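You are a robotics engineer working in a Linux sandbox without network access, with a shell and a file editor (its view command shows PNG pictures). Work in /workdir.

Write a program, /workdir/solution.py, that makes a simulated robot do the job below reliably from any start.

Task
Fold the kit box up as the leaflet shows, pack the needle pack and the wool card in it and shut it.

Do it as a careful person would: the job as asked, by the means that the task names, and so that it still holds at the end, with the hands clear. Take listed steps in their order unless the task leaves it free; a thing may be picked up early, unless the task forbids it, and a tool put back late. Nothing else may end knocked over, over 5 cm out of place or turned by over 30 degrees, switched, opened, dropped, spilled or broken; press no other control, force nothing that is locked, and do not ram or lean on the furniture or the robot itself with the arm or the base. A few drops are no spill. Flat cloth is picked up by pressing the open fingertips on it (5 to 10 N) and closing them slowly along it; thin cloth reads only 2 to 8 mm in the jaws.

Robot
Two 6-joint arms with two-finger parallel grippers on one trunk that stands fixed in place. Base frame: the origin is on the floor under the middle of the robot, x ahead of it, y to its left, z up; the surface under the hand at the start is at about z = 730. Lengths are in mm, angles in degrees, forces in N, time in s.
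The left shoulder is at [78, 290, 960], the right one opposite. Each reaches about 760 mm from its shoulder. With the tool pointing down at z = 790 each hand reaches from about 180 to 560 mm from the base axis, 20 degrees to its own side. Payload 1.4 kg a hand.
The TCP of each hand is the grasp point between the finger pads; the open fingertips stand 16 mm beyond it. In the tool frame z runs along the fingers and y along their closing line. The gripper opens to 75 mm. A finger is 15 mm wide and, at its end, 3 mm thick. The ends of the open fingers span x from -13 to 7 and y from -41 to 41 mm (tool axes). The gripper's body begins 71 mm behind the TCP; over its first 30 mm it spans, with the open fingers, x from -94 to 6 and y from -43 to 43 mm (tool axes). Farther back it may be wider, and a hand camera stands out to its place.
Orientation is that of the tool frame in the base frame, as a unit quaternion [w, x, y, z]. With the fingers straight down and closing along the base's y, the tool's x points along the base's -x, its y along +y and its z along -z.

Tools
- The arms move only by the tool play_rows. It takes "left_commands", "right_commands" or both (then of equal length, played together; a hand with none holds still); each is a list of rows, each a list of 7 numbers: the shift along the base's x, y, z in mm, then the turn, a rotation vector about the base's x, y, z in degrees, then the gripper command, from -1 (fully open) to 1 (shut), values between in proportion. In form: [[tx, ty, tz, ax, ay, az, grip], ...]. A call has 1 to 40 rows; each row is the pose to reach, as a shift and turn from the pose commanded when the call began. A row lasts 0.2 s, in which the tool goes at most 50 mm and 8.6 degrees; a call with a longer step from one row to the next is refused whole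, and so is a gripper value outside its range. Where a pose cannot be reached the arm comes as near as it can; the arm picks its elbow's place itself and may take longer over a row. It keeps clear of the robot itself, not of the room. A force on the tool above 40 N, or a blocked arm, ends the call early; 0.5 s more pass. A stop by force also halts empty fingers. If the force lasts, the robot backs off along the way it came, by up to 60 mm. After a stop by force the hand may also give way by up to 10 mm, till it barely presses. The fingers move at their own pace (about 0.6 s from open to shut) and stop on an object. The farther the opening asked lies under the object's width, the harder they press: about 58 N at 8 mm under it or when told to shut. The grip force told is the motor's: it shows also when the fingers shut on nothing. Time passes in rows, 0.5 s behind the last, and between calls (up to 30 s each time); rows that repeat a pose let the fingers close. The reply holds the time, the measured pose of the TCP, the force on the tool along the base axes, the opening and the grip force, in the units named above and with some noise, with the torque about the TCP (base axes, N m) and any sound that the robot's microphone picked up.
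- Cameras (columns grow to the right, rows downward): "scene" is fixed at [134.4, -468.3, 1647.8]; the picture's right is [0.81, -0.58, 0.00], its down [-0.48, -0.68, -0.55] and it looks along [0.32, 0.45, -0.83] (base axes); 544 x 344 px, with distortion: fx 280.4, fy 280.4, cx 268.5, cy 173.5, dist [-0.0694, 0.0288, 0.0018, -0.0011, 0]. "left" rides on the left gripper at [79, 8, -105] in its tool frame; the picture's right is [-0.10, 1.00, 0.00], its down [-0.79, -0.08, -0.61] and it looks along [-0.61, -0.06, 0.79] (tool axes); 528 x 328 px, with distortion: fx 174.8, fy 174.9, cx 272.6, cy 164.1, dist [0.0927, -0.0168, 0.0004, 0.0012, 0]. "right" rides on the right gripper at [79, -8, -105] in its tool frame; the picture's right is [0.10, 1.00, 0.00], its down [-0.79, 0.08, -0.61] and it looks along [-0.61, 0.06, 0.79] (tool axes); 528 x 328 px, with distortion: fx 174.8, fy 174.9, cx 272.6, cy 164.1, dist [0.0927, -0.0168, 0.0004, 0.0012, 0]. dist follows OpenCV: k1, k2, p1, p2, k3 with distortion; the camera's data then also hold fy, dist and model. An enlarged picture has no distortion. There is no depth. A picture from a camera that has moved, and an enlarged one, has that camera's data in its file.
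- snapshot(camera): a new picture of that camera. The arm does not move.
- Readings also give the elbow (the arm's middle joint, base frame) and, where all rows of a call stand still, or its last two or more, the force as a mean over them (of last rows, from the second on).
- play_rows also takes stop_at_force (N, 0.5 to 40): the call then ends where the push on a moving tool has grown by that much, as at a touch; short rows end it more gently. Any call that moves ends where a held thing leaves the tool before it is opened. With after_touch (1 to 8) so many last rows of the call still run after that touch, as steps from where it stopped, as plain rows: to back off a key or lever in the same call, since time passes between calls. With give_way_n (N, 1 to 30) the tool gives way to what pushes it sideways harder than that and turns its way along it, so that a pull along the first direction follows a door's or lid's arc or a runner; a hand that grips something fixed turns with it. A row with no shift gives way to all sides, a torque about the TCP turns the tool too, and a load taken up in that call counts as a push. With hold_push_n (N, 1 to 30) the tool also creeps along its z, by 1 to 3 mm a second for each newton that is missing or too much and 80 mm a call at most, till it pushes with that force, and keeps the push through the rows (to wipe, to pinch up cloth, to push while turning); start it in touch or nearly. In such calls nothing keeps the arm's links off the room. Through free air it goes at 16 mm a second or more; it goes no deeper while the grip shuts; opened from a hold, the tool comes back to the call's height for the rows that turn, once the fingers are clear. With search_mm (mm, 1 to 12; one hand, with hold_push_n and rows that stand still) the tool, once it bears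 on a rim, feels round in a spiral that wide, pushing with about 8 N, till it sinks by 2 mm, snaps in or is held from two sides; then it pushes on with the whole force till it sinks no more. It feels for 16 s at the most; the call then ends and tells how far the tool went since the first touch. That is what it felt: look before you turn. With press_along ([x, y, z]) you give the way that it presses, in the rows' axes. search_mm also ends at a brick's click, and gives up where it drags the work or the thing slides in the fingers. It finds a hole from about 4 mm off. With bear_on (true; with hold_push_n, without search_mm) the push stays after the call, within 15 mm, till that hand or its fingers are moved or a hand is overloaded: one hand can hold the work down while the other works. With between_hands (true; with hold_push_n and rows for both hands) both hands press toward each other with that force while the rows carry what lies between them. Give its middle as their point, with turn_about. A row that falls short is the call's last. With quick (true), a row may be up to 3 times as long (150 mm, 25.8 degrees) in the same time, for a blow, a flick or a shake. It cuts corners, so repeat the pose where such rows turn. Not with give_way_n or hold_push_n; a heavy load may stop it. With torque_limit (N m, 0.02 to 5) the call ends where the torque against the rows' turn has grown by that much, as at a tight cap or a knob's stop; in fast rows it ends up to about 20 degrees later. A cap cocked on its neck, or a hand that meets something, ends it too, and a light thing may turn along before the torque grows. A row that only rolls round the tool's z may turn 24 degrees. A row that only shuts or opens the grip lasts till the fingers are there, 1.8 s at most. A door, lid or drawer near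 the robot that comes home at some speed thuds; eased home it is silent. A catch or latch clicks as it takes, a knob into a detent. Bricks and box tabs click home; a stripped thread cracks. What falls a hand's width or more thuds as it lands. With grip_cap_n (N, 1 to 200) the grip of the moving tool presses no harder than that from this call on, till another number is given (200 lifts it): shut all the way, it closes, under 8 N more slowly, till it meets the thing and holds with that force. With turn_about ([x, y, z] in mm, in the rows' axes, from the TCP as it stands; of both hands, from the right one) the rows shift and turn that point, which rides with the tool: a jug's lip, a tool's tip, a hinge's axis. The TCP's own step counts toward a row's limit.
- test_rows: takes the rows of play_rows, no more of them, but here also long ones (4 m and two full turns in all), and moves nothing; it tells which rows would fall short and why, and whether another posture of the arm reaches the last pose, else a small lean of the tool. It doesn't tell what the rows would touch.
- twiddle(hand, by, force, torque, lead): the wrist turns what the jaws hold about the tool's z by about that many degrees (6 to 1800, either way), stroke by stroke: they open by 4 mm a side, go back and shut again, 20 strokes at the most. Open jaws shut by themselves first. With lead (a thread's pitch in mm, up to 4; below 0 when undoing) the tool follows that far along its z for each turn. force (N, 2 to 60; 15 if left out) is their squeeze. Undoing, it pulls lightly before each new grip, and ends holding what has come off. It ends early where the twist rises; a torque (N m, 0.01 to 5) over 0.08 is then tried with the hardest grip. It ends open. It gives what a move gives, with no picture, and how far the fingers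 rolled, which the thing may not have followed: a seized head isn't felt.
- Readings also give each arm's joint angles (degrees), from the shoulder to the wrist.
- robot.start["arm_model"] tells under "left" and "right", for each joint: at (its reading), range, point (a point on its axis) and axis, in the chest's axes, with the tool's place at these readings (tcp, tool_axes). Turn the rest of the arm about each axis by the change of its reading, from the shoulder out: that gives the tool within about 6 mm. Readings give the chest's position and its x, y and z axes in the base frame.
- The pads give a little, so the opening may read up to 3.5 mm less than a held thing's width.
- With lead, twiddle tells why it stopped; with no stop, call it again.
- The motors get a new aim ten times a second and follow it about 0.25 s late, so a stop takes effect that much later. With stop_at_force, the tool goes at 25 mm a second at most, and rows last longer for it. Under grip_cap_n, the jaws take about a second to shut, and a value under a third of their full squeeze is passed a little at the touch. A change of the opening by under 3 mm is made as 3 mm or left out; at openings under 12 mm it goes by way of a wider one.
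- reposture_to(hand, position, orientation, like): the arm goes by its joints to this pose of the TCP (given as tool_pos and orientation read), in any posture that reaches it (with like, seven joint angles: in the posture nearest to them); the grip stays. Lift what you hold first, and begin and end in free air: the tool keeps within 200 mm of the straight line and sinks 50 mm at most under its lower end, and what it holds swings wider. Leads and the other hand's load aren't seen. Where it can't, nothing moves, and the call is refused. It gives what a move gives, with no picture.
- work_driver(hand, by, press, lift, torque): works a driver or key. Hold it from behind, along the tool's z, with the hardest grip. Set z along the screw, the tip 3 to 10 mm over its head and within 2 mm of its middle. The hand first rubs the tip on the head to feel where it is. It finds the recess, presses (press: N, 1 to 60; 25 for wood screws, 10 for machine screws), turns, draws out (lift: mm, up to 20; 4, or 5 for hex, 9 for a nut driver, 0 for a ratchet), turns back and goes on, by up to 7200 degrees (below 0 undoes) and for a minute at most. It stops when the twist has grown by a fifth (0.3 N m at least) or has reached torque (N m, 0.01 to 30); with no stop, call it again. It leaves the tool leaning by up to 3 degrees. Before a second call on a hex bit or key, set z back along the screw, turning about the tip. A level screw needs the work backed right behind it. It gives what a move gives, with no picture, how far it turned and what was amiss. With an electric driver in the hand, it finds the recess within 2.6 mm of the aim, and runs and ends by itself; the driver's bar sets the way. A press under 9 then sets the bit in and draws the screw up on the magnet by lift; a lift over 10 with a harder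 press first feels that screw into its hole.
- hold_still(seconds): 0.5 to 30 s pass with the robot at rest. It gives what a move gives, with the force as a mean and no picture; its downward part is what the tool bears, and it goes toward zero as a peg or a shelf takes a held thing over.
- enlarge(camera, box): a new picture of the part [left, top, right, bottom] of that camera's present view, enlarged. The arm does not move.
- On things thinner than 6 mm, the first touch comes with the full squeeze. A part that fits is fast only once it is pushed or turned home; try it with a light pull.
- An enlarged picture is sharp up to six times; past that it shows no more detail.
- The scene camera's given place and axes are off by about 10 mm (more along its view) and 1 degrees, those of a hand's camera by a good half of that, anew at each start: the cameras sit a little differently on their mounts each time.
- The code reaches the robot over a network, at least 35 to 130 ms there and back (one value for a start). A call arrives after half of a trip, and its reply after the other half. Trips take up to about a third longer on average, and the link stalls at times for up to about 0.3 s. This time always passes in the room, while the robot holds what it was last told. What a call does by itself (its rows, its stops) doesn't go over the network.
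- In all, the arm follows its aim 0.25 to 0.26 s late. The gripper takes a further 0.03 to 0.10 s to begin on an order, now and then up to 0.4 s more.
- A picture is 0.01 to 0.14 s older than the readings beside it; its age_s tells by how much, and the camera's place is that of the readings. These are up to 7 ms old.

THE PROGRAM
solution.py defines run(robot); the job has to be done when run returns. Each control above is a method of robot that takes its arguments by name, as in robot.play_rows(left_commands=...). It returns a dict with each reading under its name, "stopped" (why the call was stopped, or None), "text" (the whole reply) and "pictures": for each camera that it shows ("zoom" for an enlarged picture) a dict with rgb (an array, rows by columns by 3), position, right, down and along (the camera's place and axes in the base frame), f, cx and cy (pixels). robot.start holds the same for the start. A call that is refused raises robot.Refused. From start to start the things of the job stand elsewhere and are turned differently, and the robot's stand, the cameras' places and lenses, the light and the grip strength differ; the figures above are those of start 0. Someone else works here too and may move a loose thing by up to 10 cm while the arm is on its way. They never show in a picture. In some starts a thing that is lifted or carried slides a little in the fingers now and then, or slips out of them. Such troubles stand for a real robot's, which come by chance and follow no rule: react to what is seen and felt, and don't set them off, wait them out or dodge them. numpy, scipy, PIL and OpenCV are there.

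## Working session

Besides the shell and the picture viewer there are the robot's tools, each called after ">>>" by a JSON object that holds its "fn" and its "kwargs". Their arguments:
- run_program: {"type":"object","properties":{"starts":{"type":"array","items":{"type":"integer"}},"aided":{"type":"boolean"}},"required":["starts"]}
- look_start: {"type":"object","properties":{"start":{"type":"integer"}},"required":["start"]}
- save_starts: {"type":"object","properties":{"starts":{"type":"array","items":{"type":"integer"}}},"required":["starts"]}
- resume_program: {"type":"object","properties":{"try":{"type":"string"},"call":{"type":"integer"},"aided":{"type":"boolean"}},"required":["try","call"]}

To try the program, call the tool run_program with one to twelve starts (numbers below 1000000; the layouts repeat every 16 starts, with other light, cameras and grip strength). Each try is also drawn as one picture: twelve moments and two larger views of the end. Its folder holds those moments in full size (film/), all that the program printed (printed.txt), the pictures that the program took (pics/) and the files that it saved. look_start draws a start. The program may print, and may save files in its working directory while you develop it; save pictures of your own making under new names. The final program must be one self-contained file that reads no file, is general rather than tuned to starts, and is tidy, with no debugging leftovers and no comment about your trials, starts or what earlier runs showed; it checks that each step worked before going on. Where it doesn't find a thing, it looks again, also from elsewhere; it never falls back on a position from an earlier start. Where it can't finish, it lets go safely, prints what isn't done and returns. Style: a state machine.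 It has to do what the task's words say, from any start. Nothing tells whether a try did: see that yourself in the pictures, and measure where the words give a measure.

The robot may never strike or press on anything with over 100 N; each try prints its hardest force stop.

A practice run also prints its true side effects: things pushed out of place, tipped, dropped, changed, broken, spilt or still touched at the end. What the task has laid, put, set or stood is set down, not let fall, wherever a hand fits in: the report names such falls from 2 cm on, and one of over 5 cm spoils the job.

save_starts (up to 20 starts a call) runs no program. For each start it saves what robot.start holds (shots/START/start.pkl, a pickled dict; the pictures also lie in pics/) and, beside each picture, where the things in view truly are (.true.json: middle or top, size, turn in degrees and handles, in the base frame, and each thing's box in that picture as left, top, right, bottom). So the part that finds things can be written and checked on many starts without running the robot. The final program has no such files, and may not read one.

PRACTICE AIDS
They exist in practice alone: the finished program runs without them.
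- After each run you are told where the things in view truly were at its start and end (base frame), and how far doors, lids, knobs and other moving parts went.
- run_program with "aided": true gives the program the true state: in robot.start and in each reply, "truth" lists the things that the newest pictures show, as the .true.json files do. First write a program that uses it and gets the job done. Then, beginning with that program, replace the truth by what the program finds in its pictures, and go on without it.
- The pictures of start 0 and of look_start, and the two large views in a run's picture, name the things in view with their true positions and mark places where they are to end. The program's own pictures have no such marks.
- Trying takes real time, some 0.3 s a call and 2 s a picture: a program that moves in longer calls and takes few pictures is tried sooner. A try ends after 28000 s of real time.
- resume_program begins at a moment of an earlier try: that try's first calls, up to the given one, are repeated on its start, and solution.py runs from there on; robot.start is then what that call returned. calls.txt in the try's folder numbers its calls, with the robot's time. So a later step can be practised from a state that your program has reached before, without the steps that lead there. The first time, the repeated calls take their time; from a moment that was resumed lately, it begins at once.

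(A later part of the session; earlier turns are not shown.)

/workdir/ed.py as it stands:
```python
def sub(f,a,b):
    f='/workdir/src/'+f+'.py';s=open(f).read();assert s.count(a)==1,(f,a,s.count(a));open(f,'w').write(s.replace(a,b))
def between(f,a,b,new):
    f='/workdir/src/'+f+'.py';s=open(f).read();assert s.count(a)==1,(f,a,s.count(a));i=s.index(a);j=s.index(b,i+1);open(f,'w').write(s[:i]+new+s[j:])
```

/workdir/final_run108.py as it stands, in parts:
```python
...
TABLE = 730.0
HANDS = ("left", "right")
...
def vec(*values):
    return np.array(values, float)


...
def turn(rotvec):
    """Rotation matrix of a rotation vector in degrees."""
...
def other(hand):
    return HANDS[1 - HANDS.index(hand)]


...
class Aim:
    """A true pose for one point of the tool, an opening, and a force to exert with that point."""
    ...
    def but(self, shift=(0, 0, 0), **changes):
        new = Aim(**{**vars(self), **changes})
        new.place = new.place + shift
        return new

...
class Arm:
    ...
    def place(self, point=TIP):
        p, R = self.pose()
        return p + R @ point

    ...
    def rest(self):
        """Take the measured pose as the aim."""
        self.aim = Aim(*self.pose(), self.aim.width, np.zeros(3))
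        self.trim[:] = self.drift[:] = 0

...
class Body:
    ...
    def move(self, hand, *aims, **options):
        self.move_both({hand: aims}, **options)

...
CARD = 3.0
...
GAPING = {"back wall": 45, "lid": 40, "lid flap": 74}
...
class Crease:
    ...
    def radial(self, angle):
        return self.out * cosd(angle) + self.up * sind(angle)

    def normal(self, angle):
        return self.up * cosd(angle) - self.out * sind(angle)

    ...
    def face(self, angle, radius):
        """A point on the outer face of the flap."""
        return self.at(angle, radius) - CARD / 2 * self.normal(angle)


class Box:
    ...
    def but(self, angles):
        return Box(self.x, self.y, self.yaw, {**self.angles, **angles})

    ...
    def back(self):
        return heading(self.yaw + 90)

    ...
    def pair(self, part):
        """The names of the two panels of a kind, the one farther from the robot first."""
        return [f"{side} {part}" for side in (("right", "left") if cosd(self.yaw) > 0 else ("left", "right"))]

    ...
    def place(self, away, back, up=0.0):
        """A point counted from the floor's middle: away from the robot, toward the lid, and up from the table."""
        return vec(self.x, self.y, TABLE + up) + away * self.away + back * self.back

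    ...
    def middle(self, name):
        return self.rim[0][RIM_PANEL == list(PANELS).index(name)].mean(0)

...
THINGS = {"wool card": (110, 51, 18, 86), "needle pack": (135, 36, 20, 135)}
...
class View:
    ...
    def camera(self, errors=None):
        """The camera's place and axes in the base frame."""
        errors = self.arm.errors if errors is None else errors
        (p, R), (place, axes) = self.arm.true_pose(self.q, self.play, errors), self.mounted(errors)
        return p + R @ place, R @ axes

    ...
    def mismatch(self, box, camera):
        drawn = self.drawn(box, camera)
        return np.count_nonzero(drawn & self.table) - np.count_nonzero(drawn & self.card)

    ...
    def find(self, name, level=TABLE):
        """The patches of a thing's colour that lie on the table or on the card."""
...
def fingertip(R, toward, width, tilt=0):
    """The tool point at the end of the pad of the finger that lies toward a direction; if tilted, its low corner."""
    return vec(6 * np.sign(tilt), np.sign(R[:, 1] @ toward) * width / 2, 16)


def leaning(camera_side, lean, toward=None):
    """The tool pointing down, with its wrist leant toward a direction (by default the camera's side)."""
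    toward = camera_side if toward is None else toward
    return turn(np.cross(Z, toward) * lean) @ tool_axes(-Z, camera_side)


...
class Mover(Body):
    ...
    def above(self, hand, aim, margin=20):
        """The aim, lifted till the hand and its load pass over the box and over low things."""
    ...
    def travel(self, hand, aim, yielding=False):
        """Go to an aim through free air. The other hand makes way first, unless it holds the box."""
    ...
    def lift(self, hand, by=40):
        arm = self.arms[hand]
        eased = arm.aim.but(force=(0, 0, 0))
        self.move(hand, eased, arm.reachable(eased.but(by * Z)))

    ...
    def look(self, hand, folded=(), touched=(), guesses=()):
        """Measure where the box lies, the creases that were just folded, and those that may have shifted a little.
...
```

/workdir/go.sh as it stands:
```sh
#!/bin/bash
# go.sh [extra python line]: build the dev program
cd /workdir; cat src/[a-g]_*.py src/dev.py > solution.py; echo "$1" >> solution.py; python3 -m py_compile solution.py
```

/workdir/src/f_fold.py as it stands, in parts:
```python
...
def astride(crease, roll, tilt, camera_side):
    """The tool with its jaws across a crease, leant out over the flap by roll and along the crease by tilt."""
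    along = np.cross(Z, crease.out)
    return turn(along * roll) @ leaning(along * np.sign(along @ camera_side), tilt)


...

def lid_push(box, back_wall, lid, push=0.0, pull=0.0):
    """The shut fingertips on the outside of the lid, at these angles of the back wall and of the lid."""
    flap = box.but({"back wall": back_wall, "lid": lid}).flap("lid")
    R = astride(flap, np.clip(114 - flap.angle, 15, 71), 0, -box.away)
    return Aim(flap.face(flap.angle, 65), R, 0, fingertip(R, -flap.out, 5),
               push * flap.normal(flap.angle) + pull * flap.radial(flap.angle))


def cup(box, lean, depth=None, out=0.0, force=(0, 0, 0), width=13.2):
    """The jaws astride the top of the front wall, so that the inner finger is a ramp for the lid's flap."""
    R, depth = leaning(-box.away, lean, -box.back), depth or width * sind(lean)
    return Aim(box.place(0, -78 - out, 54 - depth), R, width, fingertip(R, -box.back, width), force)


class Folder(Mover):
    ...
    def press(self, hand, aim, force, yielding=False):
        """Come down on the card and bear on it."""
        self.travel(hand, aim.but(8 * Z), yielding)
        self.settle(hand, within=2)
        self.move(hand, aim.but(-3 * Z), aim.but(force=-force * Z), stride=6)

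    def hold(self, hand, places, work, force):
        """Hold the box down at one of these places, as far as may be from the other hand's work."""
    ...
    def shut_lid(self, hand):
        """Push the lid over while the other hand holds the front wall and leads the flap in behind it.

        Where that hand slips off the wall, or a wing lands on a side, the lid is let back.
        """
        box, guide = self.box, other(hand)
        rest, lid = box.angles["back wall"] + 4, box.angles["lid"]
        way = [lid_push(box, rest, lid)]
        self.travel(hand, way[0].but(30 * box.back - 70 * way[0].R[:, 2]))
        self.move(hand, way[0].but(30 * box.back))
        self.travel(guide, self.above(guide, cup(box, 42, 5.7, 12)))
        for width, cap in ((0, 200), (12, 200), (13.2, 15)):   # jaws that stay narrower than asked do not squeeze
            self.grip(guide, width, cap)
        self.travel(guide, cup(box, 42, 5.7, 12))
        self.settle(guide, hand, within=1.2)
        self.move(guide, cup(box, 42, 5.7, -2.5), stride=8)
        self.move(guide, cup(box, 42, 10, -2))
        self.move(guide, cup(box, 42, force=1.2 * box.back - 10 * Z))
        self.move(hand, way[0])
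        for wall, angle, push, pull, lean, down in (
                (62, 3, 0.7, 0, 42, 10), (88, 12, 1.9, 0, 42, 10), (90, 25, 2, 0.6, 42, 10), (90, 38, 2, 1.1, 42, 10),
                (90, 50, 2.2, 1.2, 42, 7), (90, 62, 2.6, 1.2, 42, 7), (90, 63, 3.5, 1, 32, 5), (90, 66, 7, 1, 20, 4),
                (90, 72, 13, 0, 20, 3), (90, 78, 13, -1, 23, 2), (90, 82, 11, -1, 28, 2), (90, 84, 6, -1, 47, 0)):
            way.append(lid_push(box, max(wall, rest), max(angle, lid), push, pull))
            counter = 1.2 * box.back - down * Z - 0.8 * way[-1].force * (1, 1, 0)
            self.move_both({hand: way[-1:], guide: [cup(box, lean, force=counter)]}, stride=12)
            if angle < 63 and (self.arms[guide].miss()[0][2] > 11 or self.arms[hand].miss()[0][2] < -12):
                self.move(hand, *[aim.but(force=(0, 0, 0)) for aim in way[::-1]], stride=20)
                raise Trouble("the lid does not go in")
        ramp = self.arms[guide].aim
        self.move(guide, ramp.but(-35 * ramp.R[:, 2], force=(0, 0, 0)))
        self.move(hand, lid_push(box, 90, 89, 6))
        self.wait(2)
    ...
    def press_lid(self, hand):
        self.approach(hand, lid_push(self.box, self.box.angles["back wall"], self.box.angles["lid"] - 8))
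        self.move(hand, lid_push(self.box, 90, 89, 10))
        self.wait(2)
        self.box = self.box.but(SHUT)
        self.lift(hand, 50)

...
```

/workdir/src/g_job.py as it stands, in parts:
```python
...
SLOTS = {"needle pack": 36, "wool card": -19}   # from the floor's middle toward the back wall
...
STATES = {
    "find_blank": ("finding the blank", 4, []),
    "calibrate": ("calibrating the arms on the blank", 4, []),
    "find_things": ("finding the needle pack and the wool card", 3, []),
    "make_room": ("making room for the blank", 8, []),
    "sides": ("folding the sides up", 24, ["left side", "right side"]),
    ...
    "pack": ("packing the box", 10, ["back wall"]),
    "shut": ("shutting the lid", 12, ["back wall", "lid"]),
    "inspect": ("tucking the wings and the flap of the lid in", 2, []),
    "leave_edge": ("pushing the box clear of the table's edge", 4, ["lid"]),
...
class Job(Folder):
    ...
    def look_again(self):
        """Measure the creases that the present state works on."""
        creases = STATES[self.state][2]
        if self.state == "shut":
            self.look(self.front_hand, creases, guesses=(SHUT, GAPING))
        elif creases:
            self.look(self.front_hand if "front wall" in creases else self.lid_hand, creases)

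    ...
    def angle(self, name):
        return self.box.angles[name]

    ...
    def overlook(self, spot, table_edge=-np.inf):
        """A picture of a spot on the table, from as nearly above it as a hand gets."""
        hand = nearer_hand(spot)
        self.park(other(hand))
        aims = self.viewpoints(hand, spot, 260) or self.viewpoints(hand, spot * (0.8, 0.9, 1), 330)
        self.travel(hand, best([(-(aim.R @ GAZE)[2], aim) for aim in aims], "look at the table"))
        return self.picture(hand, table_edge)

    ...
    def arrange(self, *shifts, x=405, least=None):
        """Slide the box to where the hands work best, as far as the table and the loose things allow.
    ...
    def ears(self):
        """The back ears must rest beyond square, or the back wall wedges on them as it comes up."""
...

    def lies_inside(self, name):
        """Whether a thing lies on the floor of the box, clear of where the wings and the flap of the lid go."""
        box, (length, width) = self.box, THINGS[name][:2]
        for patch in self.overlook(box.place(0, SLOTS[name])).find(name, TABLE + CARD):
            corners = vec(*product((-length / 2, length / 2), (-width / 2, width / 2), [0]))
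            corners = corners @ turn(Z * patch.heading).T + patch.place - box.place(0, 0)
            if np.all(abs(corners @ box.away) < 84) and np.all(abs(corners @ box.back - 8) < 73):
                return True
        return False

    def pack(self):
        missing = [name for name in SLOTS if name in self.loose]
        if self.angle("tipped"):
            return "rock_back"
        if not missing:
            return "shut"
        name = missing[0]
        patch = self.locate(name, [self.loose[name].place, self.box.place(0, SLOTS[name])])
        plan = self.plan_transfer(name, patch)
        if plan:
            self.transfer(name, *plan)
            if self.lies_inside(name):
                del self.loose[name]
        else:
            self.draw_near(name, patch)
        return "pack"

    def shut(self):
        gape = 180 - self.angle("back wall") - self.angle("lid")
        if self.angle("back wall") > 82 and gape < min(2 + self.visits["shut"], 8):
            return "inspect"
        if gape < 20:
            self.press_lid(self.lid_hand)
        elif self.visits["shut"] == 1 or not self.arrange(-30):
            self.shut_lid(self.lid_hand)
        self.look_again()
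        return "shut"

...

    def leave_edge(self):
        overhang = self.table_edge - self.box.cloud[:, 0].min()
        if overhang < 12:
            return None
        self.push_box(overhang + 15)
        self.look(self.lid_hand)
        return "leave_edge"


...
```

```bash
cd /workdir; python3 - <<'EOF'
from ed import *
between('f_fold','def lid_push(','def cup(','''def lid_push(box, back_wall, lid, push=0.0, pull=0.0, radius=65):
    """The shut fingertips on the outside of the lid, at these angles of the back wall and of the lid."""
    flap = box.but({"back wall": back_wall, "lid": lid}).flap("lid")
    R = astride(flap, np.clip(114 - flap.angle, 15, 71), 0, -box.away)
    return Aim(flap.face(flap.angle, radius), R, 0, fingertip(R, -flap.out, 5),
               push * flap.normal(flap.angle) + pull * flap.radial(flap.angle))


''')
sub('f_fold','''        Where that hand slips off the wall, or a wing lands on a side, the lid is let back.
''','''        Where that hand slips off the wall, or a wing lands on a side, the lid is let back. A lid that has been bent
        before is first pushed near its crease, or the back wall would lag and the wings would land on the ears.
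''')
sub('f_fold','''        way = [lid_push(box, rest, lid)]
''','''        near = np.interp(lid, (10, 40), (65, 15))
        way = [lid_push(box, rest, lid, radius=near)]
''')
sub('f_fold','''            way.append(lid_push(box, max(wall, rest), max(angle, lid), push, pull))
''','''            radius = np.interp(angle, (25, 63), (near, 65))
            way.append(lid_push(box, max(wall, rest), max(angle, lid + 8 * (angle > 10)), push, pull, radius))
''')
between('g_job','    def lies_inside(','    def pack(','''    def in_tray(self, view, name):
        """The patches of a thing that show in the tray."""
        return [patch for patch in view.find(name, TABLE + CARD)
                if np.linalg.norm(patch.place - self.box.place(0, 0)) < 75]

    def lies_inside(self, name):
        """Whether a thing lies on the floor of the box, clear of where the wings and the flap of the lid go."""
        box, (length, width) = self.box, THINGS[name][:2]
        for patch in self.in_tray(self.overlook(box.place(0, SLOTS[name])), name):
            corners = vec(*product((-length / 2, length / 2), (-width / 2, width / 2), [0]))
            corners = corners @ turn(Z * patch.heading).T + patch.place - box.place(0, 0)
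            if np.all(abs(corners @ box.away) < 84) and np.all(abs(corners @ box.back - 8) < 73):
                return True
        return False

''')
between('g_job','    def shut(','    def leave_edge(','''    def clear_front(self):
        """Drag the wool card off the front wall, where it would bar the lid's flap. True if it lay there."""
        box, hand, name = self.box, self.front_hand, "wool card"
        for patch in self.in_tray(self.overlook(box.place(0, SLOTS[name])), name):
            off = (box.place(0, SLOTS[name]) - patch.place) @ box.back
            if off > 12:
                aim = Aim(patch.place + THINGS[name][2] * Z + 30 * box.away, leaning(-box.back, 20), 0)
                self.travel(hand, self.above(hand, aim))
                self.hold(other(hand), [box.place(-86, along, 53) for along in (0, 25, 50)], [aim], 10)
                self.press(hand, aim, 6)
                self.move(hand, aim.but(off * box.back, force=4 * box.back - 6 * Z), stride=6)
                for each in HANDS:
                    self.arms[each].rest()
                    self.lift(each, 50)
                return True
        return False

    def shut(self):
        gape = 180 - self.angle("back wall") - self.angle("lid")
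        if self.angle("back wall") > 82 and gape < min(2 + self.visits["shut"], 8):
            return "inspect"
        if gape < 20:
            self.press_lid(self.lid_hand)
        elif self.visits["shut"] == 1 or not (self.arrange(-30) or self.clear_front()):
            self.shut_lid(self.lid_hand)
        self.look_again()
        return "shut"

    def inspect(self):
        """The things must be hidden, and no card may show where a wing or the flap would lie if it had stayed out."""
        for name in (*self.box.pair("lid wing"), "lid flap"):
            outside = self.box.but({name: 10})
            view = self.overlook(outside.middle(name), self.table_edge)
            if any(self.in_tray(view, thing) for thing in THINGS):
                self.box = self.box.but(GAPING)
                self.look(self.front_hand, STATES["shut"][2])
                return "shut"
            if view.mismatch(self.box, view.camera()) - view.mismatch(outside, view.camera()) > 500:
                self.look(self.lid_hand)
                return "inspect"
        return "leave_edge"

''')
sub('g_job','''lid in", 2, []),''','''lid in", 4, []),''')
sub('g_job','"shut": ("shutting the lid", 12,','"shut": ("shutting the lid", 16,')
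EOF
grep -n "STATE" runs/112_start124/calls_log.txt; head -3 runs/112_start124/calls.txt; wc -l runs/112_start124/calls.txt; grep -n " 22[0-9][0-9]\.. s" runs/112_start124/calls.txt | head -12
```

```text
7:STATE shut 985 2125.7
46:STATE shut 1023 2186.5
66:STATE shut 1042 2233.4
102:STATE shut 1077 2293.2
136:STATE shut 1110 2355.2
171:STATE shut 1144 2418.6
205:STATE shut 1177 2477.4
207:STATE inspect 1177 2477.4
218:STATE leave_edge 1183 2488.7
1 2.2 s play_rows
2 2.2 s snapshot
3 5.7 s play_rows
1268 runs/112_start124/calls.txt
1112:1112 2200.3 s play_rows
1113:1113 2201.1 s play_rows
1114:1114 2202.1 s play_rows
1115:1115 2206.7 s play_rows
1116:1116 2210.7 s play_rows
1117:1117 2215.5 s play_rows
1118:1118 2217.3 s play_rows
1119:1119 2217.4 s snapshot
1120:1120 2222.2 s play_rows
1121:1121 2223.9 s play_rows
1122:1122 2228.7 s play_rows
1123:1123 2229.7 s play_rows
```

```bash
cd /workdir; python3 - <<'EOF'
from ed import *
sub('f_fold','max(angle, lid + 8 * (angle > 10))','max(angle, lid)')
sub('f_fold','np.clip(114 - flap.angle, 15, 71)','np.clip(127 - radius / 5 - flap.angle, 15, 71)')
EOF
sed -n 1194p runs/112_start124/calls.txt; ./go.sh "def CHANGE(j): j.visits['shut']=1"
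```

```text
1194 2355.3 s snapshot
```

>>> {"fn": "resume_program", "kwargs": {"try": "112_start124", "call": 1194, "aided": true}}

```text
start 124: the program ran to its end; ended at 3247 s after 389 calls; force stops 0; side effects: none; picture: runs/113_start124/film.png
truly, at the start (base frame, mm): kit box middle [426.0, 23.0, 731.0], turned 11.0 degrees; needle pack middle [486.0, -282.0, 740.0], turned 149.0 degrees; kit box inside top [426.0, 24.0, 733.0], turned 11.0 degrees; wool card middle [454.0, 383.0, 739.0], turned 6.0 degrees; kit box left back ear middle [296.0, 101.0, 731.0], turned to 0.0 degrees (shut 90.0, open 0.0); kit box left lid wing middle [288.0, 202.0, 731.0], turned to 0.0 degrees (shut 90.0, open 0.0); kit box back wall middle [406.0, 123.0, 731.0], turned to -0.0 degrees (shut 90.0, open 0.0); kit box lid middle [388.0, 218.0, 731.0], turned to 0.0 degrees (shut 90.0, open 0.0); kit box left side middle [316.0, 1.0, 731.0], turned to -0.0 degrees (shut 90.0, open 0.0); kit box lid flap middle [370.0, 309.0, 731.0], turned to 0.0 degrees (shut 90.0, open 0.0); kit box right lid wing middle [487.0, 241.0, 731.0], turned to 0.0 degrees (shut 90.0, open 0.0); kit box right back ear middle [516.0, 144.0, 731.0], turned to 0.0 degrees (shut 90.0, open 0.0); kit box left front ear middle [335.0, -99.0, 731.0], turned to -0.0 degrees (shut 90.0, open 0.0); kit box right side middle [536.0, 44.0, 731.0], turned to -0.0 degrees (shut 90.0, open 0.0); kit box front wall middle [445.0, -78.0, 731.0], turned to -0.0 degrees (shut 90.0, open 0.0); kit box wall top middle [451.0, -106.0, 731.0], turned to -0.0 degrees (shut 90.0, open 0.0)
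truly, at the end (base frame, mm): kit box middle [396.0, -28.0, 731.0], turned 3.0 degrees; needle pack middle [402.0, -15.0, 743.0], turned 170.0 degrees; kit box inside top [396.0, -27.0, 733.0], turned 3.0 degrees; wool card middle [403.0, -61.0, 742.0], turned -9.0 degrees; kit box lid flap middle [391.0, 56.0, 899.0], turned to 75.5 degrees (shut 90.0, open 0.0); kit box lid middle [390.0, 85.0, 825.0], turned to 70.7 degrees (shut 90.0, open 0.0); kit box left lid wing middle [289.0, 77.0, 828.0], turned to 5.4 degrees (shut 90.0, open 0.0); kit box right lid wing middle [471.0, 70.0, 826.0], turned to 94.5 degrees (shut 90.0, open 0.0); kit box left back ear middle [334.0, 39.0, 757.0], turned to 94.6 degrees (shut 90.0, open 0.0); kit box back wall middle [391.0, 71.0, 743.0], turned to 26.1 degrees (shut 90.0, open 0.0); kit box right back ear middle [450.0, 42.0, 756.0], turned to 102.3 degrees (shut 90.0, open 0.0); kit box left side middle [310.0, -33.0, 757.0], turned to 89.3 degrees (shut 90.0, open 0.0); kit box wall top middle [400.0, -102.0, 782.0], turned to 91.4 degrees (shut 90.0, open 0.0); kit box right side middle [482.0, -23.0, 757.0], turned to 91.4 degrees (shut 90.0, open 0.0); kit box inner wall middle [400.0, -98.0, 757.0], turned to 87.8 degrees (shut 90.0, open 0.0); kit box front wall middle [401.0, -105.0, 757.0], turned to 89.5 degrees (shut 90.0, open 0.0)
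truly, parts that move: kit box left back ear turns from 90 (shut) to 0 (open) degrees: 0 at the start, 0 to 110.2 on the way, 94.6 at the end; kit box left lid wing turns from 90 (shut) to 0 (open) degrees: 0 at the start, -19.7 to 87.9 on the way, 5.4 at the end; kit box back wall turns from 90 (shut) to 0 (open) degrees: -0 at the start, -0 to 91.2 on the way, 26.1 at the end; kit box lid turns from 90 (shut) to 0 (open) degrees: 0 at the start, -2.2 to 119.3 on the way, 70.7 at the end; kit box left side turns from 90 (shut) to 0 (open) degrees: -0 at the start, -0 to 90 on the way, 89.3 at the end; kit box lid flap turns from 90 (shut) to 0 (open) degrees: 0 at the start, 0 to 105.7 on the way, 75.5 at the end; kit box right lid wing turns from 90 (shut) to 0 (open) degrees: 0 at the start, 0 to 107.2 on the way, 94.5 at the end; kit box right back ear turns from 90 (shut) to 0 (open) degrees: 0 at the start, 0 to 170.7 on the way, 102.3 at the end
While shutting the lid: a move fell short.
While shutting the lid: the box does not show as it should.
While shutting the lid: the box does not show as it should.
While shutting the lid: a move fell short.
While shutting the lid: a move fell short.
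While shutting the lid: a move fell short.
While standing clear: a move fell short.
While shutting the lid: a move fell short.
While shutting the lid: a move fell short.
While standing clear: a move fell short.
While shutting the lid: a move fell short.
While standing clear: a move fell short.
While standing clear: a move fell short.
Not done: shutting the lid, tucking the wings and the flap of the lid in, pushing the box clear of the table's edge
```

```bash
cd /workdir; cut -c1-200 runs/113_start124/log.txt; grep -E "shut/shut_lid|clear_front" runs/113_start124/calls_log.txt | cut -c1-210 | grep -v ":165[0-9]"| head -50
```

```text
resumed /workdir/runs/112_start124/st_2355.2.pkl
  see r (406,-28,2) err[7.5 0.2 0.3] bw=51/49 l=50/52 q0.78/310/2
  NOTE press/travel:1080  left hand out of reach, approached as far as the arm can: row 17 (row 17: the arm would meet the other arm; sh
  TROUBLE Trouble('a move fell short') ['shut:2185', 'clear_front:2170', 'hold:1332', 'press:1316', 'travel:1080', 'move:365', 'move_both:374', 'play:412']
  NOTE park/travel:1080  left hand out of reach, approached as far as the arm can: row 1 (row 1: the arm would meet the other arm; shor
  see r (404,-28,2) err[ 5.6 -0.4 -0.3] bw=49/49 l=52/52 q0.84/309/2
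  NOTE clear_front/lift:1098  left hand out of reach, approached as far as the arm can: row 2 (row 2: the arm would meet the other arm; shor
  NOTE park/travel:1080  left hand out of reach, approached as far as the arm can: row 2 (row 2: the arm would meet the other arm; shor
  see r (400,-24,5) err[ 7.2  0.5 -0.1] bw=31/37 l=45/40 q0.91/250/2
  shut_lid #1159-1190
  see r (396,-79,15) err[ 4.6 -1.9 -0.3] bw=35/35 l=37/39 q0.74/190/2
  lead #1199-1206
  see l (402,-35,3) err[ 5.6 -3.5 -0.4] q0.88/121/1
  see r (403,-33,2) err[ 6.7 -1.3 -0.6] bw=38/36 l=37/40 q0.92/288/2
  shut_lid #1220-1251
  see r (394,-86,8) err[ 6.8 -0.3 -0.5] bw=35/37 l=33/39 q0.71/233/2
  lead #1257-1264
  see l (397,-29,3) err[ 4.5 -1.8 -0.2] q0.76/172/2
  see r (402,-27,3) err[ 8.6 -0.5  0. ] bw=40/39 l=45/46 q0.82/273/2
  shut_lid #1282-1312
  TROUBLE Trouble('the box does not show as it should') ['shut:2187', 'look_again:1777', 'w:2261', 'look:1181']
  see r (401,76,-17) err[ 7.6  0.2 -0.3] bw=26/26 l=71/71 q0.74/197/2
  lead #1380-1386
  see l (396,-35,2) err[-0.3 -6.6 -0.6] q0.98/90/1
  see r (404,-28,3) err[ 8.  -0.3 -0.2] bw=27/26 l=69/71 q0.76/286/2
  NOTE press/travel:1080  left hand out of reach, approached as far as the arm can: row 17 (row 17: the arm would meet the other arm; sh
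  NOTE press/travel:1080  left hand out of reach, approached as far as the arm can: row 1 (row 1: the arm would meet the other arm; shor
  TROUBLE Trouble('a move fell short') ['shut:2185', 'clear_front:2170', 'hold:1332', 'press:1316', 'travel:1080', 'move:365', 'move_both:374', 'play:412']
  NOTE stand_clear/let_go:1103  left hand out of reach, approached as far as the arm can: row 1 (row 1: joint 4 at its end (1 is at the should
  NOTE stand_clear/let_go:1104  left hand out of reach, approached as far as the arm can: row 1 (row 1: joint 4 at its end (1 is at the should
  NOTE park/travel:1080  the right forearm leant on something, up to 13 N
  see r (397,-29,3) err[ 0.5 -0.7 -0.2] bw=27/26 l=70/71 q0.75/329/2
  NOTE press/travel:1080  left hand out of reach, approached as far as the arm can: row 18 (row 18: the arm would meet the other arm; sh
  TROUBLE Trouble('a move fell short') ['shut:2185', 'clear_front:2170', 'hold:1332', 'press:1316', 'travel:1080', 'move:365', 'move_both:374', 'play:412']
  see r (404,-28,3) err[ 7.8 -0.3 -0.3] bw=28/26 l=69/71 q0.77/291/2
  NOTE press/travel:1080  left hand out of reach, approached as far as the arm can: row 17 (row 17: the arm would meet the other arm; sh
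  TROUBLE Trouble('a move fell short') ['shut:2185', 'clear_front:2170', 'hold:1332', 'press:1316', 'travel:1080', 'move:365', 'move_both:374', 'play:412']
  NOTE stand_clear/let_go:1103  left hand out of reach, approached as far as the arm can: row 2 (row 2: joint 4 at its end (1 is at the should
  NOTE stand_clear/let_go:1104  left hand out of reach, approached as far as the arm can: row 2 (row 2: joint 4 at its end (1 is at the should
  see r (401,-29,3) err[ 4.8 -0.6 -0.2] bw=27/26 l=70/71 q0.73/273/2
  NOTE press/travel:1080  left hand out of reach, approached as far as the arm can: row 17 (row 17: the arm would meet the other arm; sh
  TROUBLE Trouble('a move fell short') ['shut:2185', 'clear_front:2170', 'hold:1332', 'press:1316', 'travel:1080', 'move:365', 'move_both:374', 'play:412']
  NOTE travel/lift:1098  left hand out of reach, approached as far as the arm can: row 3 (row 3: joint 4 at its end (1 is at the should
  NOTE park/travel:1080  left hand out of reach, approached as far as the arm can: row 1 (row 1: the arm would meet the other arm; shor
  see r (403,-28,3) err[ 7.5 -0.4 -0.3] bw=27/26 l=69/71 q0.77/281/2
  NOTE press/travel:1080  left hand out of reach, approached as far as the arm can: row 17 (row 17: the arm would meet the other arm; sh
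  NOTE press/travel:1080  left hand out of reach, approached as far as the arm can: row 1 (row 1: the arm would meet the other arm; shor
  TROUBLE Trouble('a move fell short') ['shut:2185', 'clear_front:2170', 'hold:1332', 'press:1316', 'travel:1080', 'move:365', 'move_both:374', 'play:412']
  NOTE travel/lift:1098  left hand out of reach, approached as far as the arm can: row 2 (row 2: joint 4 at its end (1 is at the should
  NOTE travel/lift:1098  left hand out of reach, approached as far as the arm can: row 2 (row 2: joint 4 at its end (1 is at the should
  NOTE travel/lift:1098  left hand out of reach, approached as far as the arm can: row 2 (row 2: joint 4 at its end (1 is at the should
  NOTE travel/lift:1098  left hand out of reach, approached as far as the arm can: row 2 (row 2: joint 4 at its end (1 is at the should
END shut #1499 t=3247.2 real=536 [396, -28] 3.0 t0 bw=26 fw=90 iw=88 lbe=95 lfe=90 llw=5 ls=89 l=71 lf=76 rbe=102 rfe=90 rlw=94 rs=91 wt=91 ([403.0, -61.0, 742.0], -9.0) ([402.0, -15.0, 743.0], 170.0)
   #1118 clear_front/travel:1080 r[ 12.9 -51.4 106.4] m[-1.6 -1.8 -0. ] w8.2 g0 F3 L3 | [398, -28] 2.0 t0 bw=49 l=52 wt=93
   #1119 clear_front/travel:1080 r[ 34.1 -40.  105.3] m[-1.  -1.6 -0.5] w0.0 g0 F0 L4 | [398, -28] 2.0 t0 bw=49 l=52 wt=93
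  TROUBLE Trouble('a move fell short') ['shut:2185', 'clear_front:2170', 'hold:1332', 'press:1316', 'travel:1080', 'move:365', 'move_both:374', 'play:412']
   #1137 clear_front/travel:1080 r[ 14.6 -51.9 108.1] m[-1.3 -0.9 -0.2] w1.2 g0 F2 L4 | [398, -28] 2.0 t0 bw=49 l=52 wt=93
   #1138 clear_front/travel:1080 r[ 34.9 -40.2 106.7] m[ 0.3 -0.7  0. ] w0.0 g44 F1 L4 | [398, -28] 2.0 t0 bw=49 l=52 wt=93
   #1145 clear_front/press:1318 l[-86.4  51.4  50.1] m[ 0.4 -1.4  2.9] w0.0 g2 F6 L18 r[ 33.7 -40.6  21.9] m[ 1.5 -0.3 -0.9] w0.0 g44 F5 L24 | [398, -27] 2.0 t0 bw=34 l=59 wt=93
   #1146 shut/clear_front:2172 l[-86.5  51.5  50.1] m[ 0.5 -1.5  2.9] w0.0 g2 F6 L18 r[ 34.2 -10.8  21.9] m[ 1.  -8.2 -0.9] w0.0 g44 F7 L22 | [398, -27] 2.0 t0 bw=34 l=59 wt=93
  NOTE clear_front/lift:1098  left hand out of reach, approached as far as the arm can: row 2 (row 2: the arm would meet the other arm; shor
   #1147 clear_front/lift:1098 l[-88.6  54.   72.3] m[ 2.1 -2.5 43.8] w0.0 g2 F1 L50 r[ 34.2 -10.7  21.8] m[ 1.  -8.3 -0.8] w0.0 g44 F6 L22 | [398, -27] 2.0 t0 bw=39 l=52 wt=93
   #1148 clear_front/lift:1098 l[-87.4  52.4  73.8] m[ 0.9 -0.9 42.3] w0.0 g1 F1 L49 r[ 35.6 -14.8  87.4] m[-1.5 -1.6 -0.7] w0.0 g44 F1 L7 | [398, -27] 2.0 t0 bw=39 l=52 wt=93
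   #1172 shut/shut_lid:1660 l[  0.8 152.7  44.6] m[-0.8 -0.4  0.6] w0.0 g18 F2 L4 r[  1.3 -76.3  46.4] m[-1.3  0.3 -2.4] w12.1 g0 F1 L9 | [392, -21] 5.0 t0 bw=38 l=40 wt=93
   #1173 shut/shut_lid:1661 l[  0.8 152.7  44.6] m[-0.8 -0.4  0.6] w0.0 g17 F2 L4 r[  0.1 -78.8  41. ] m[-0.1  0.8  4.2] w12.5 g4 F7 L39 | [392, -21] 5.0 t0 bw=38 l=40 wt=93
   #1174 shut/shut_lid:1662 l[  0.1 122.5  43.4] m[-0.1 -0.2  1.8] w0.0 g18 F2 L5 r[  0.1 -78.8  40.9] m[-0.1  0.8  4.3] w12.5 g4 F7 L39 | [392, -21] 5.0 t0 bw=38 l=40 wt=93
   #1175 shut/shut_lid:1670 l[-0.3 96.6 61.4] m[ 0.3  0.7 -0.1] w0.0 g18 F1 L6 r[  0.1 -78.8  40.7] m[-0.1  0.8  4.5] w12.5 g4 F8 L37 | [392, -21] 5.0 t0 bw=62 l=48 wt=93
   #1176 shut/shut_lid:1670 l[-0.9 74.7 63.7] m[ 0.9 -5.6  0.6] w0.0 g18 F4 L14 r[  0.  -78.   40.6] m[-0.  -0.   4.6] w12.5 g4 F8 L36 | [392, -21] 5.0 t0 bw=81 l=48 wt=93
   #1177 shut/shut_lid:1670 l[-0.8 73.3 63.8] m[ 0.8 -6.5  0.2] w0.0 g17 F4 L18 r[ -0.2 -77.7  40.6] m[ 0.2 -0.3  4.6] w12.5 g3 F9 L35 | [392, -21] 5.0 t0 bw=83 l=47 wt=93
   #1178 shut/shut_lid:1670 l[-1.5 60.3 73.9] m[ 1.5 -5.6  2.2] w0.0 g18 F6 L20 r[ -0.3 -77.7  40.5] m[ 0.3 -0.3  4.7] w12.5 g4 F9 L34 | [392, -21] 5.0 t1 bw=88 l=42 wt=93
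   #1179 shut/shut_lid:1670 l[-1.9 54.4 80.7] m[  1.9 -13.7   3.7] w0.0 g17 F8 L28 r[ -1.1 -77.   41.5] m[ 1.1 -1.   3.6] w12.5 g3 F6 L21 | [392, -22] 5.0 t3 bw=88 l=42 wt=93
   #1180 shut/shut_lid:1670 l[-4.7 49.6 78. ] m[  4.7 -28.7   5.8] w0.0 g17 F9 L41 r[ -2.1 -80.1  41.2] m[2.1 2.1 3.9] w12.9 g5 F8 L20 | [391, -27] 6.0 t2 bw=89 l=42 wt=93
   #1181 shut/shut_lid:1670 l[-5.3 49.  74.5] m[  5.3 -29.7   8.9] w0.0 g18 F8 L41 r[ -0.8 -81.5  42.3] m[0.8 3.5 4.7] w12.5 g3 F6 L8 | [390, -28] 6.0 t0 bw=90 l=41 wt=93
   #1182 shut/shut_lid:1670 l[-5.5 47.1 73.5] m[  5.5 -29.4   6.8] w0.0 g18 F12 L45 r[ -1.4 -81.9  42.6] m[1.4 3.9 6.9] w12.5 g2 F6 L19 | [390, -29] 6.0 t0 bw=91 l=40 wt=93
   #1183 shut/shut_lid:1670 l[-5.7 46.8 72.4] m[  5.7 -31.6   1.6] w0.0 g17 F21 L53 r[ -1.4 -82.1  42.8] m[1.4 4.1 6.7] w12.5 g2 F6 L23 | [390, -30] 6.0 t0 bw=91 l=40 wt=93
   #1184 shut/shut_lid:1670 l[-5.8 47.4 71.7] m[  5.8 -34.1  -4.2] w0.0 g18 F24 L58 r[ -1.6 -81.7  42.8] m[1.6 3.7 6.1] w12.1 g1 F3 L13 | [390, -30] 6.0 t0 bw=91 l=40 wt=93
   #1185 shut/shut_lid:1670 l[-6.  47.5 71.4] m[  6.  -35.2  -8.4] w0.0 g17 F24 L58 r[ -1.7 -82.9  42.8] m[1.7 4.9 5. ] w12.1 g1 F2 L6 | [390, -30] 6.0 t0 bw=91 l=40 wt=93
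   #1186 shut/shut_lid:1670 l[-6.  47.1 71.9] m[  6.  -35.1 -11.1] w0.0 g17 F20 L47 r[ -1.8 -83.   42.9] m[1.8 5.  1.4] w12.9 g4 F3 L6 | [390, -30] 6.0 t0 bw=91 l=40 wt=93
   #1187 shut/shut_lid:1675 l[-6.1 46.8 71.9] m[  6.1 -34.8 -11.1] w0.0 g18 F19 L47 r[  -2.8 -105.6   66.8] m[2.8 2.  1.4] w12.1 g0 F1 L11 | [390, -31] 6.0 t0 bw=91 l=40 wt=93
   #1188 shut/shut_lid:1676 l[-6.3 46.3 71.8] m[  6.3 -34.7 -16.7] w0.0 g18 F22 L52 r[  -2.3 -105.8   67. ] m[2.3 2.2 1.2] w12.1 g0 F1 L10 | [390, -31] 6.0 t0 bw=91 l=40 wt=93
   #1189 shut/shut_lid:1677 l[-6.2 45.5 71.8] m[  6.2 -34.  -16.7] w0.0 g18 F21 L52 r[  -2.  -106.    67.6] m[2.  2.4 0.6] w12.1 g0 F1 L10 | [391, -32] 6.0 t0 bw=91 l=40 wt=93
   #1233 shut/shut_lid:1660 l[ -0.1 148.7  54.5] m[0.1 0.6 0.5] w0.0 g0 F1 L6 r[  0.1 -75.   45.5] m[-0.1 -1.  -1.5] w12.1 g0 F2 L8 | [396, -29] 3.0 t0 bw=37 l=41 wt=93
   #1234 shut/shut_lid:1661 l[ -0.2 148.6  54.4] m[0.2 0.7 0.6] w0.0 g0 F2 L5 r[ -1.  -77.1  40.7] m[ 1.  -0.9  4.5] w12.5 g4 F7 L37 | [396, -29] 3.0 t0 bw=37 l=41 wt=93
   #1235 shut/shut_lid:1662 l[  0.5 119.2  56.4] m[-0.5  0.2 -1.4] w0.0 g0 F2 L6 r[ -1.  -77.1  40.8] m[ 1.  -0.9  4.4] w12.5 g3 F7 L37 | [396, -29] 3.0 t0 bw=42 l=47 wt=93
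   #1236 shut/shut_lid:1670 l[ 2.8 95.5 67.9] m[-2.8  3.2 -1.6] w0.0 g0 F4 L5 r[ -0.9 -77.1  40.7] m[ 0.9 -0.9  4.5] w12.5 g3 F7 L35 | [396, -29] 3.0 t0 bw=61 l=52 wt=93
   #1237 shut/shut_lid:1670 l[ 2.3 73.3 70.2] m[-2.3 -5.2 -0.7] w0.0 g0 F4 L17 r[ -1.1 -76.   40.5] m[ 1.1 -2.   4.6] w12.9 g4 F8 L34 | [396, -29] 3.0 t0 bw=79 l=49 wt=93
   #1238 shut/shut_lid:1670 l[ 2.4 70.6 70.7] m[-2.4 -4.8 -1.5] w0.0 g0 F5 L19 r[ -1.1 -75.9  40.5] m[ 1.1 -2.1  4.6] w12.9 g4 F9 L33 | [396, -29] 3.0 t0 bw=81 l=48 wt=93
   #1239 shut/shut_lid:1670 l[ 1.7 60.7 79.3] m[-1.7 -4.7  1.9] w0.0 g0 F4 L23 r[ -1.4 -76.1  40.4] m[ 1.4 -1.9  4.8] w12.9 g4 F8 L32 | [396, -29] 3.0 t1 bw=85 l=46 wt=93
   #1240 shut/shut_lid:1670 l[ 1.2 55.4 84.1] m[ -1.2 -15.9   1.3] w0.0 g0 F9 L32 r[ -2.  -75.5  41.3] m[ 2.  -2.5  3.8] w12.9 g3 F7 L20 | [396, -30] 3.0 t3 bw=85 l=46 wt=93
   #1241 shut/shut_lid:1670 l[ 0.3 48.2 80.4] m[ -0.3 -27.3   3.3] w0.0 g0 F11 L41 r[ -2.3 -75.8  41.2] m[ 2.3 -2.2  4. ] w12.9 g4 F8 L19 | [395, -31] 3.0 t2 bw=91 l=44 wt=93
   #1242 shut/shut_lid:1670 l[-1.3 46.2 76.5] m[  1.3 -26.9   6.9] w0.0 g0 F8 L40 r[ -1.9 -79.   42.3] m[1.9 1.  4.7] w12.5 g3 F5 L8 | [394, -35] 3.0 t0 bw=91 l=45 wt=93
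   #1243 shut/shut_lid:1670 l[-0.2 42.4 75.1] m[  0.2 -24.7   5.2] w0.0 g0 F10 L42 r[ -2.2 -80.9  41.6] m[2.2 2.9 7.9] w12.5 g2 F6 L21 | [395, -38] 3.0 t0 bw=91 l=46 wt=93
   #1244 shut/shut_lid:1670 l[-0.6 42.3 73.8] m[  0.6 -27.2   0.2] w0.0 g0 F20 L53 r[ -2.1 -81.2  41.6] m[2.1 3.2 7.9] w12.1 g0 F7 L25 | [395, -38] 3.0 t0 bw=91 l=46 wt=93
   #1245 shut/shut_lid:1670 l[-0.3 42.8 72.3] m[  0.3 -29.5  -4.8] w0.0 g0 F21 L59 r[ -3.  -81.2  42.7] m[3.  3.2 6.2] w12.1 g0 F4 L15 | [395, -38] 3.0 t0 bw=91 l=48 wt=93
   #1246 shut/shut_lid:1670 l[-0.2 41.7 71.1] m[  0.2 -29.4  -8. ] w0.0 g0 F21 L58 r[ -3.4 -81.2  41.2] m[3.4 3.2 6.6] w12.5 g2 F2 L8 | [395, -38] 3.0 t0 bw=91 l=51 wt=92
   #1247 shut/shut_lid:1670 l[-0.4 38.2 67.5] m[  0.4 -26.2  -6.7] w0.0 g0 F9 L41 r[ -3.3 -80.9  41.6] m[3.3 2.9 2.7] w13.3 g8 F5 L6 | [395, -38] 3.0 t0 bw=91 l=61 wt=92
   #1248 shut/shut_lid:1675 l[-0.3 32.9 64.1] m[  0.3 -20.8  -3.4] w0.0 g0 F12 L36 r[  -4.8 -104.    61.4] m[4.8 0.4 6.9] w12.1 g0 F2 L16 | [395, -42] 3.0 t0 bw=91 l=67 wt=92
   #1249 shut/shut_lid:1676 l[-0.4 32.  62.6] m[  0.4 -20.5  -7.5] w0.0 g0 F16 L40 r[  -5.  -106.3   61.5] m[5.  2.7 6.7] w11.7 g0 F4 L16 | [395, -42] 3.0 t0 bw=91 l=69 wt=92
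   #1250 shut/shut_lid:1677 l[-0.3 31.8 62.9] m[  0.3 -20.3  -7.8] w0.0 g0 F15 L40 r[  -4.8 -106.4   61.6] m[4.8 2.8 6.6] w11.7 g0 F3 L16 | [395, -42] 3.0 t0 bw=91 l=69 wt=92
   #1294 shut/shut_lid:1660 l[  0.3 144.4  52.4] m[-0.3  0.7 -0.6] w0.0 g6 F1 L7 r[  2.1 -76.3  43.9] m[-2.1  0.3  0.1] w12.1 g0 F1 L6 | [393, -25] 3.0 t0 bw=40 l=46 wt=92
   #1295 shut/shut_lid:1661 l[  0.2 144.3  52.5] m[-0.2  0.8 -0.7] w0.0 g6 F1 L7 r[  1.6 -77.8  40.8] m[-1.6 -0.2  4.4] w12.5 g3 F7 L37 | [393, -25] 3.0 t0 bw=40 l=46 wt=92
   #1296 shut/shut_lid:1662 l[  4.3 113.2  58.3] m[-4.3  1.9 -6.5] w0.0 g7 F2 L7 r[  1.6 -77.8  40.8] m[-1.6 -0.2  4.4] w12.5 g4 F7 L38 | [393, -25] 3.0 t0 bw=45 l=50 wt=92
   #1297 shut/shut_lid:1670 l[ 5.3 94.1 65.9] m[-5.3  3.4 -4.6] w0.0 g7 F2 L6 r[  1.7 -77.9  40.7] m[-1.7 -0.1  4.5] w12.9 g3 F8 L36 | [393, -25] 3.0 t0 bw=62 l=51 wt=92
```

```bash
cd /workdir; python3 - <<'EOF'
from ed import *
between('f_fold','def lid_push(','def cup(','''def lid_push(box, back_wall, lid, push=0.0, pull=0.0):
    """The shut fingertips on the outside of the lid, at these angles of the back wall and of the lid."""
    flap = box.but({"back wall": back_wall, "lid": lid}).flap("lid")
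    R = astride(flap, np.clip(114 - flap.angle, 15, 71), 0, -box.away)
    return Aim(flap.face(flap.angle, 65), R, 0, fingertip(R, -flap.out, 5),
               push * flap.normal(flap.angle) + pull * flap.radial(flap.angle))


''')
sub('f_fold','''        Where that hand slips off the wall, or a wing lands on a side, the lid is let back. A lid that has been bent
        before is first pushed near its crease, or the back wall would lag and the wings would land on the ears.
''','''        A lid that has been bent before is also pulled, or the back wall would lag and the wings land on the ears.
        Where the other hand slips off the wall, or a wing lands on something, the lid is let back.
''')
sub('f_fold','''        near = np.interp(lid, (10, 40), (65, 15))
        way = [lid_push(box, rest, lid, radius=near)]
''','''        way = [lid_push(box, rest, lid)]
''')
sub('f_fold','''            radius = np.interp(angle, (25, 63), (near, 65))
            way.append(lid_push(box, max(wall, rest), max(angle, lid), push, pull, radius))
''','''            pull += lid / 25 if angle < lid else 0
            way.append(lid_push(box, max(wall, rest), max(angle, lid), push, pull))
''')
between('g_job','    def clear_front(','    def shut(','')
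sub('g_job','or not (self.arrange(-30) or self.clear_front()):','or not self.arrange(-30):')
sub('g_job','"shut": ("shutting the lid", 16,','"shut": ("shutting the lid", 12,')
EOF
sed -n '/def shut_lid/,/def press_lid/p' src/f_fold.py; ./go.sh "MAXV={'shut':1}"
```

```text
    def shut_lid(self, hand):
        """Push the lid over while the other hand holds the front wall and leads the flap in behind it.

        A lid that has been bent before is also pulled, or the back wall would lag and the wings land on the ears.
        Where the other hand slips off the wall, or a wing lands on something, the lid is let back.
        """
        box, guide = self.box, other(hand)
        rest, lid = box.angles["back wall"] + 4, box.angles["lid"]
        way = [lid_push(box, rest, lid)]
        self.travel(hand, way[0].but(30 * box.back - 70 * way[0].R[:, 2]))
        self.move(hand, way[0].but(30 * box.back))
        self.travel(guide, self.above(guide, cup(box, 42, 5.7, 12)))
        for width, cap in ((0, 200), (12, 200), (13.2, 15)):   # jaws that stay narrower than asked do not squeeze
            self.grip(guide, width, cap)
        self.travel(guide, cup(box, 42, 5.7, 12))
        self.settle(guide, hand, within=1.2)
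        self.move(guide, cup(box, 42, 5.7, -2.5), stride=8)
        self.move(guide, cup(box, 42, 10, -2))
        self.move(guide, cup(box, 42, force=1.2 * box.back - 10 * Z))
        self.move(hand, way[0])
        for wall, angle, push, pull, lean, down in (
                (62, 3, 0.7, 0, 42, 10), (88, 12, 1.9, 0, 42, 10), (90, 25, 2, 0.6, 42, 10), (90, 38, 2, 1.1, 42, 10),
                (90, 50, 2.2, 1.2, 42, 7), (90, 62, 2.6, 1.2, 42, 7), (90, 63, 3.5, 1, 32, 5), (90, 66, 7, 1, 20, 4),
                (90, 72, 13, 0, 20, 3), (90, 78, 13, -1, 23, 2), (90, 82, 11, -1, 28, 2), (90, 84, 6, -1, 47, 0)):
            pull += lid / 25 if angle < lid else 0
            way.append(lid_push(box, max(wall, rest), max(angle, lid), push, pull))
            counter = 1.2 * box.back - down * Z - 0.8 * way[-1].force * (1, 1, 0)
            self.move_both({hand: way[-1:], guide: [cup(box, lean, force=counter)]}, stride=12)
            if angle < 63 and (self.arms[guide].miss()[0][2] > 11 or self.arms[hand].miss()[0][2] < -12):
                self.move(hand, *[aim.but(force=(0, 0, 0)) for aim in way[::-1]], stride=20)
                raise Trouble("the lid does not go in")
        ramp = self.arms[guide].aim
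        self.move(guide, ramp.but(-35 * ramp.R[:, 2], force=(0, 0, 0)))
        self.move(hand, lid_push(box, 90, 89, 6))
        self.wait(2)
        self.box = box.but(SHUT)
        self.lift(hand, 50)

    def press_lid(self, hand):
```

>>> {"fn": "resume_program", "kwargs": {"try": "112_start124", "call": 1194, "aided": true}}

```text
start 124: the program ran to its end; ended at 2419 s after 33 calls; force stops 0; side effects: none; picture: runs/114_start124/film.png
truly, at the start (base frame, mm): kit box middle [426.0, 23.0, 731.0], turned 11.0 degrees; needle pack middle [486.0, -282.0, 740.0], turned 149.0 degrees; kit box inside top [426.0, 24.0, 733.0], turned 11.0 degrees; wool card middle [454.0, 383.0, 739.0], turned 6.0 degrees; kit box left back ear middle [296.0, 101.0, 731.0], turned to 0.0 degrees (shut 90.0, open 0.0); kit box left lid wing middle [288.0, 202.0, 731.0], turned to 0.0 degrees (shut 90.0, open 0.0); kit box back wall middle [406.0, 123.0, 731.0], turned to -0.0 degrees (shut 90.0, open 0.0); kit box lid middle [388.0, 218.0, 731.0], turned to 0.0 degrees (shut 90.0, open 0.0); kit box left side middle [316.0, 1.0, 731.0], turned to -0.0 degrees (shut 90.0, open 0.0); kit box lid flap middle [370.0, 309.0, 731.0], turned to 0.0 degrees (shut 90.0, open 0.0); kit box right lid wing middle [487.0, 241.0, 731.0], turned to 0.0 degrees (shut 90.0, open 0.0); kit box right back ear middle [516.0, 144.0, 731.0], turned to 0.0 degrees (shut 90.0, open 0.0); kit box left front ear middle [335.0, -99.0, 731.0], turned to -0.0 degrees (shut 90.0, open 0.0); kit box right side middle [536.0, 44.0, 731.0], turned to -0.0 degrees (shut 90.0, open 0.0); kit box front wall middle [445.0, -78.0, 731.0], turned to -0.0 degrees (shut 90.0, open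 0.0); kit box wall top middle [451.0, -106.0, 731.0], turned to -0.0 degrees (shut 90.0, open 0.0)
truly, at the end (base frame, mm): kit box middle [397.0, -25.0, 731.0], turned 2.0 degrees; needle pack middle [399.0, -17.0, 743.0], turned -178.0 degrees; kit box inside top [397.0, -23.0, 733.0], turned 2.0 degrees; wool card middle [405.0, -66.0, 742.0], turned 2.0 degrees; kit box wall top middle [400.0, -98.0, 782.0], turned to 93.0 degrees (shut 90.0, open 0.0); kit box inner wall middle [400.0, -94.0, 757.0], turned to 86.2 degrees (shut 90.0, open 0.0); kit box front wall middle [400.0, -101.0, 757.0], turned to 89.5 degrees (shut 90.0, open 0.0); kit box left side middle [311.0, -28.0, 757.0], turned to 90.0 degrees (shut 90.0, open 0.0); kit box lid flap middle [395.0, 23.0, 907.0], turned to 80.3 degrees (shut 90.0, open 0.0); kit box left lid wing middle [311.0, 41.0, 839.0], turned to 86.3 degrees (shut 90.0, open 0.0); kit box lid middle [394.0, 64.0, 841.0], turned to 53.6 degrees (shut 90.0, open 0.0); kit box left back ear middle [337.0, 44.0, 757.0], turned to 95.1 degrees (shut 90.0, open 0.0); kit box right side middle [483.0, -21.0, 757.0], turned to 91.5 degrees (shut 90.0, open 0.0); kit box right lid wing middle [475.0, 47.0, 839.0], turned to 93.8 degrees (shut 90.0, open 0.0); kit box back wall middle [394.0, 68.0, 752.0], turned to 52.1 degrees (shut 90.0, open 0.0); kit box right back ear middle [452.0, 48.0, 756.0], turned to 94.4 degrees (shut 90.0, open 0.0)
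truly, parts that move: kit box left back ear turns from 90 (shut) to 0 (open) degrees: 0 at the start, 0 to 97.7 on the way, 95.1 at the end; kit box left lid wing turns from 90 (shut) to 0 (open) degrees: 0 at the start, 0 to 86.4 on the way, 86.3 at the end; kit box back wall turns from 90 (shut) to 0 (open) degrees: -0 at the start, -0 to 65.7 on the way, 52.1 at the end; kit box lid turns from 90 (shut) to 0 (open) degrees: 0 at the start, 0 to 58.8 on the way, 53.6 at the end; kit box left side turns from 90 (shut) to 0 (open) degrees: -0 at the start, -0 to 90 on the way, 90 at the end; kit box lid flap turns from 90 (shut) to 0 (open) degrees: 0 at the start, 0 to 80.4 on the way, 80.3 at the end; kit box right lid wing turns from 90 (shut) to 0 (open) degrees: 0 at the start, 0 to 93.8 on the way, 93.8 at the end; kit box right back ear turns from 90 (shut) to 0 (open) degrees: 0 at the start, 0 to 96.1 on the way, 94.4 at the end
While shutting the lid: the lid does not go in.
```

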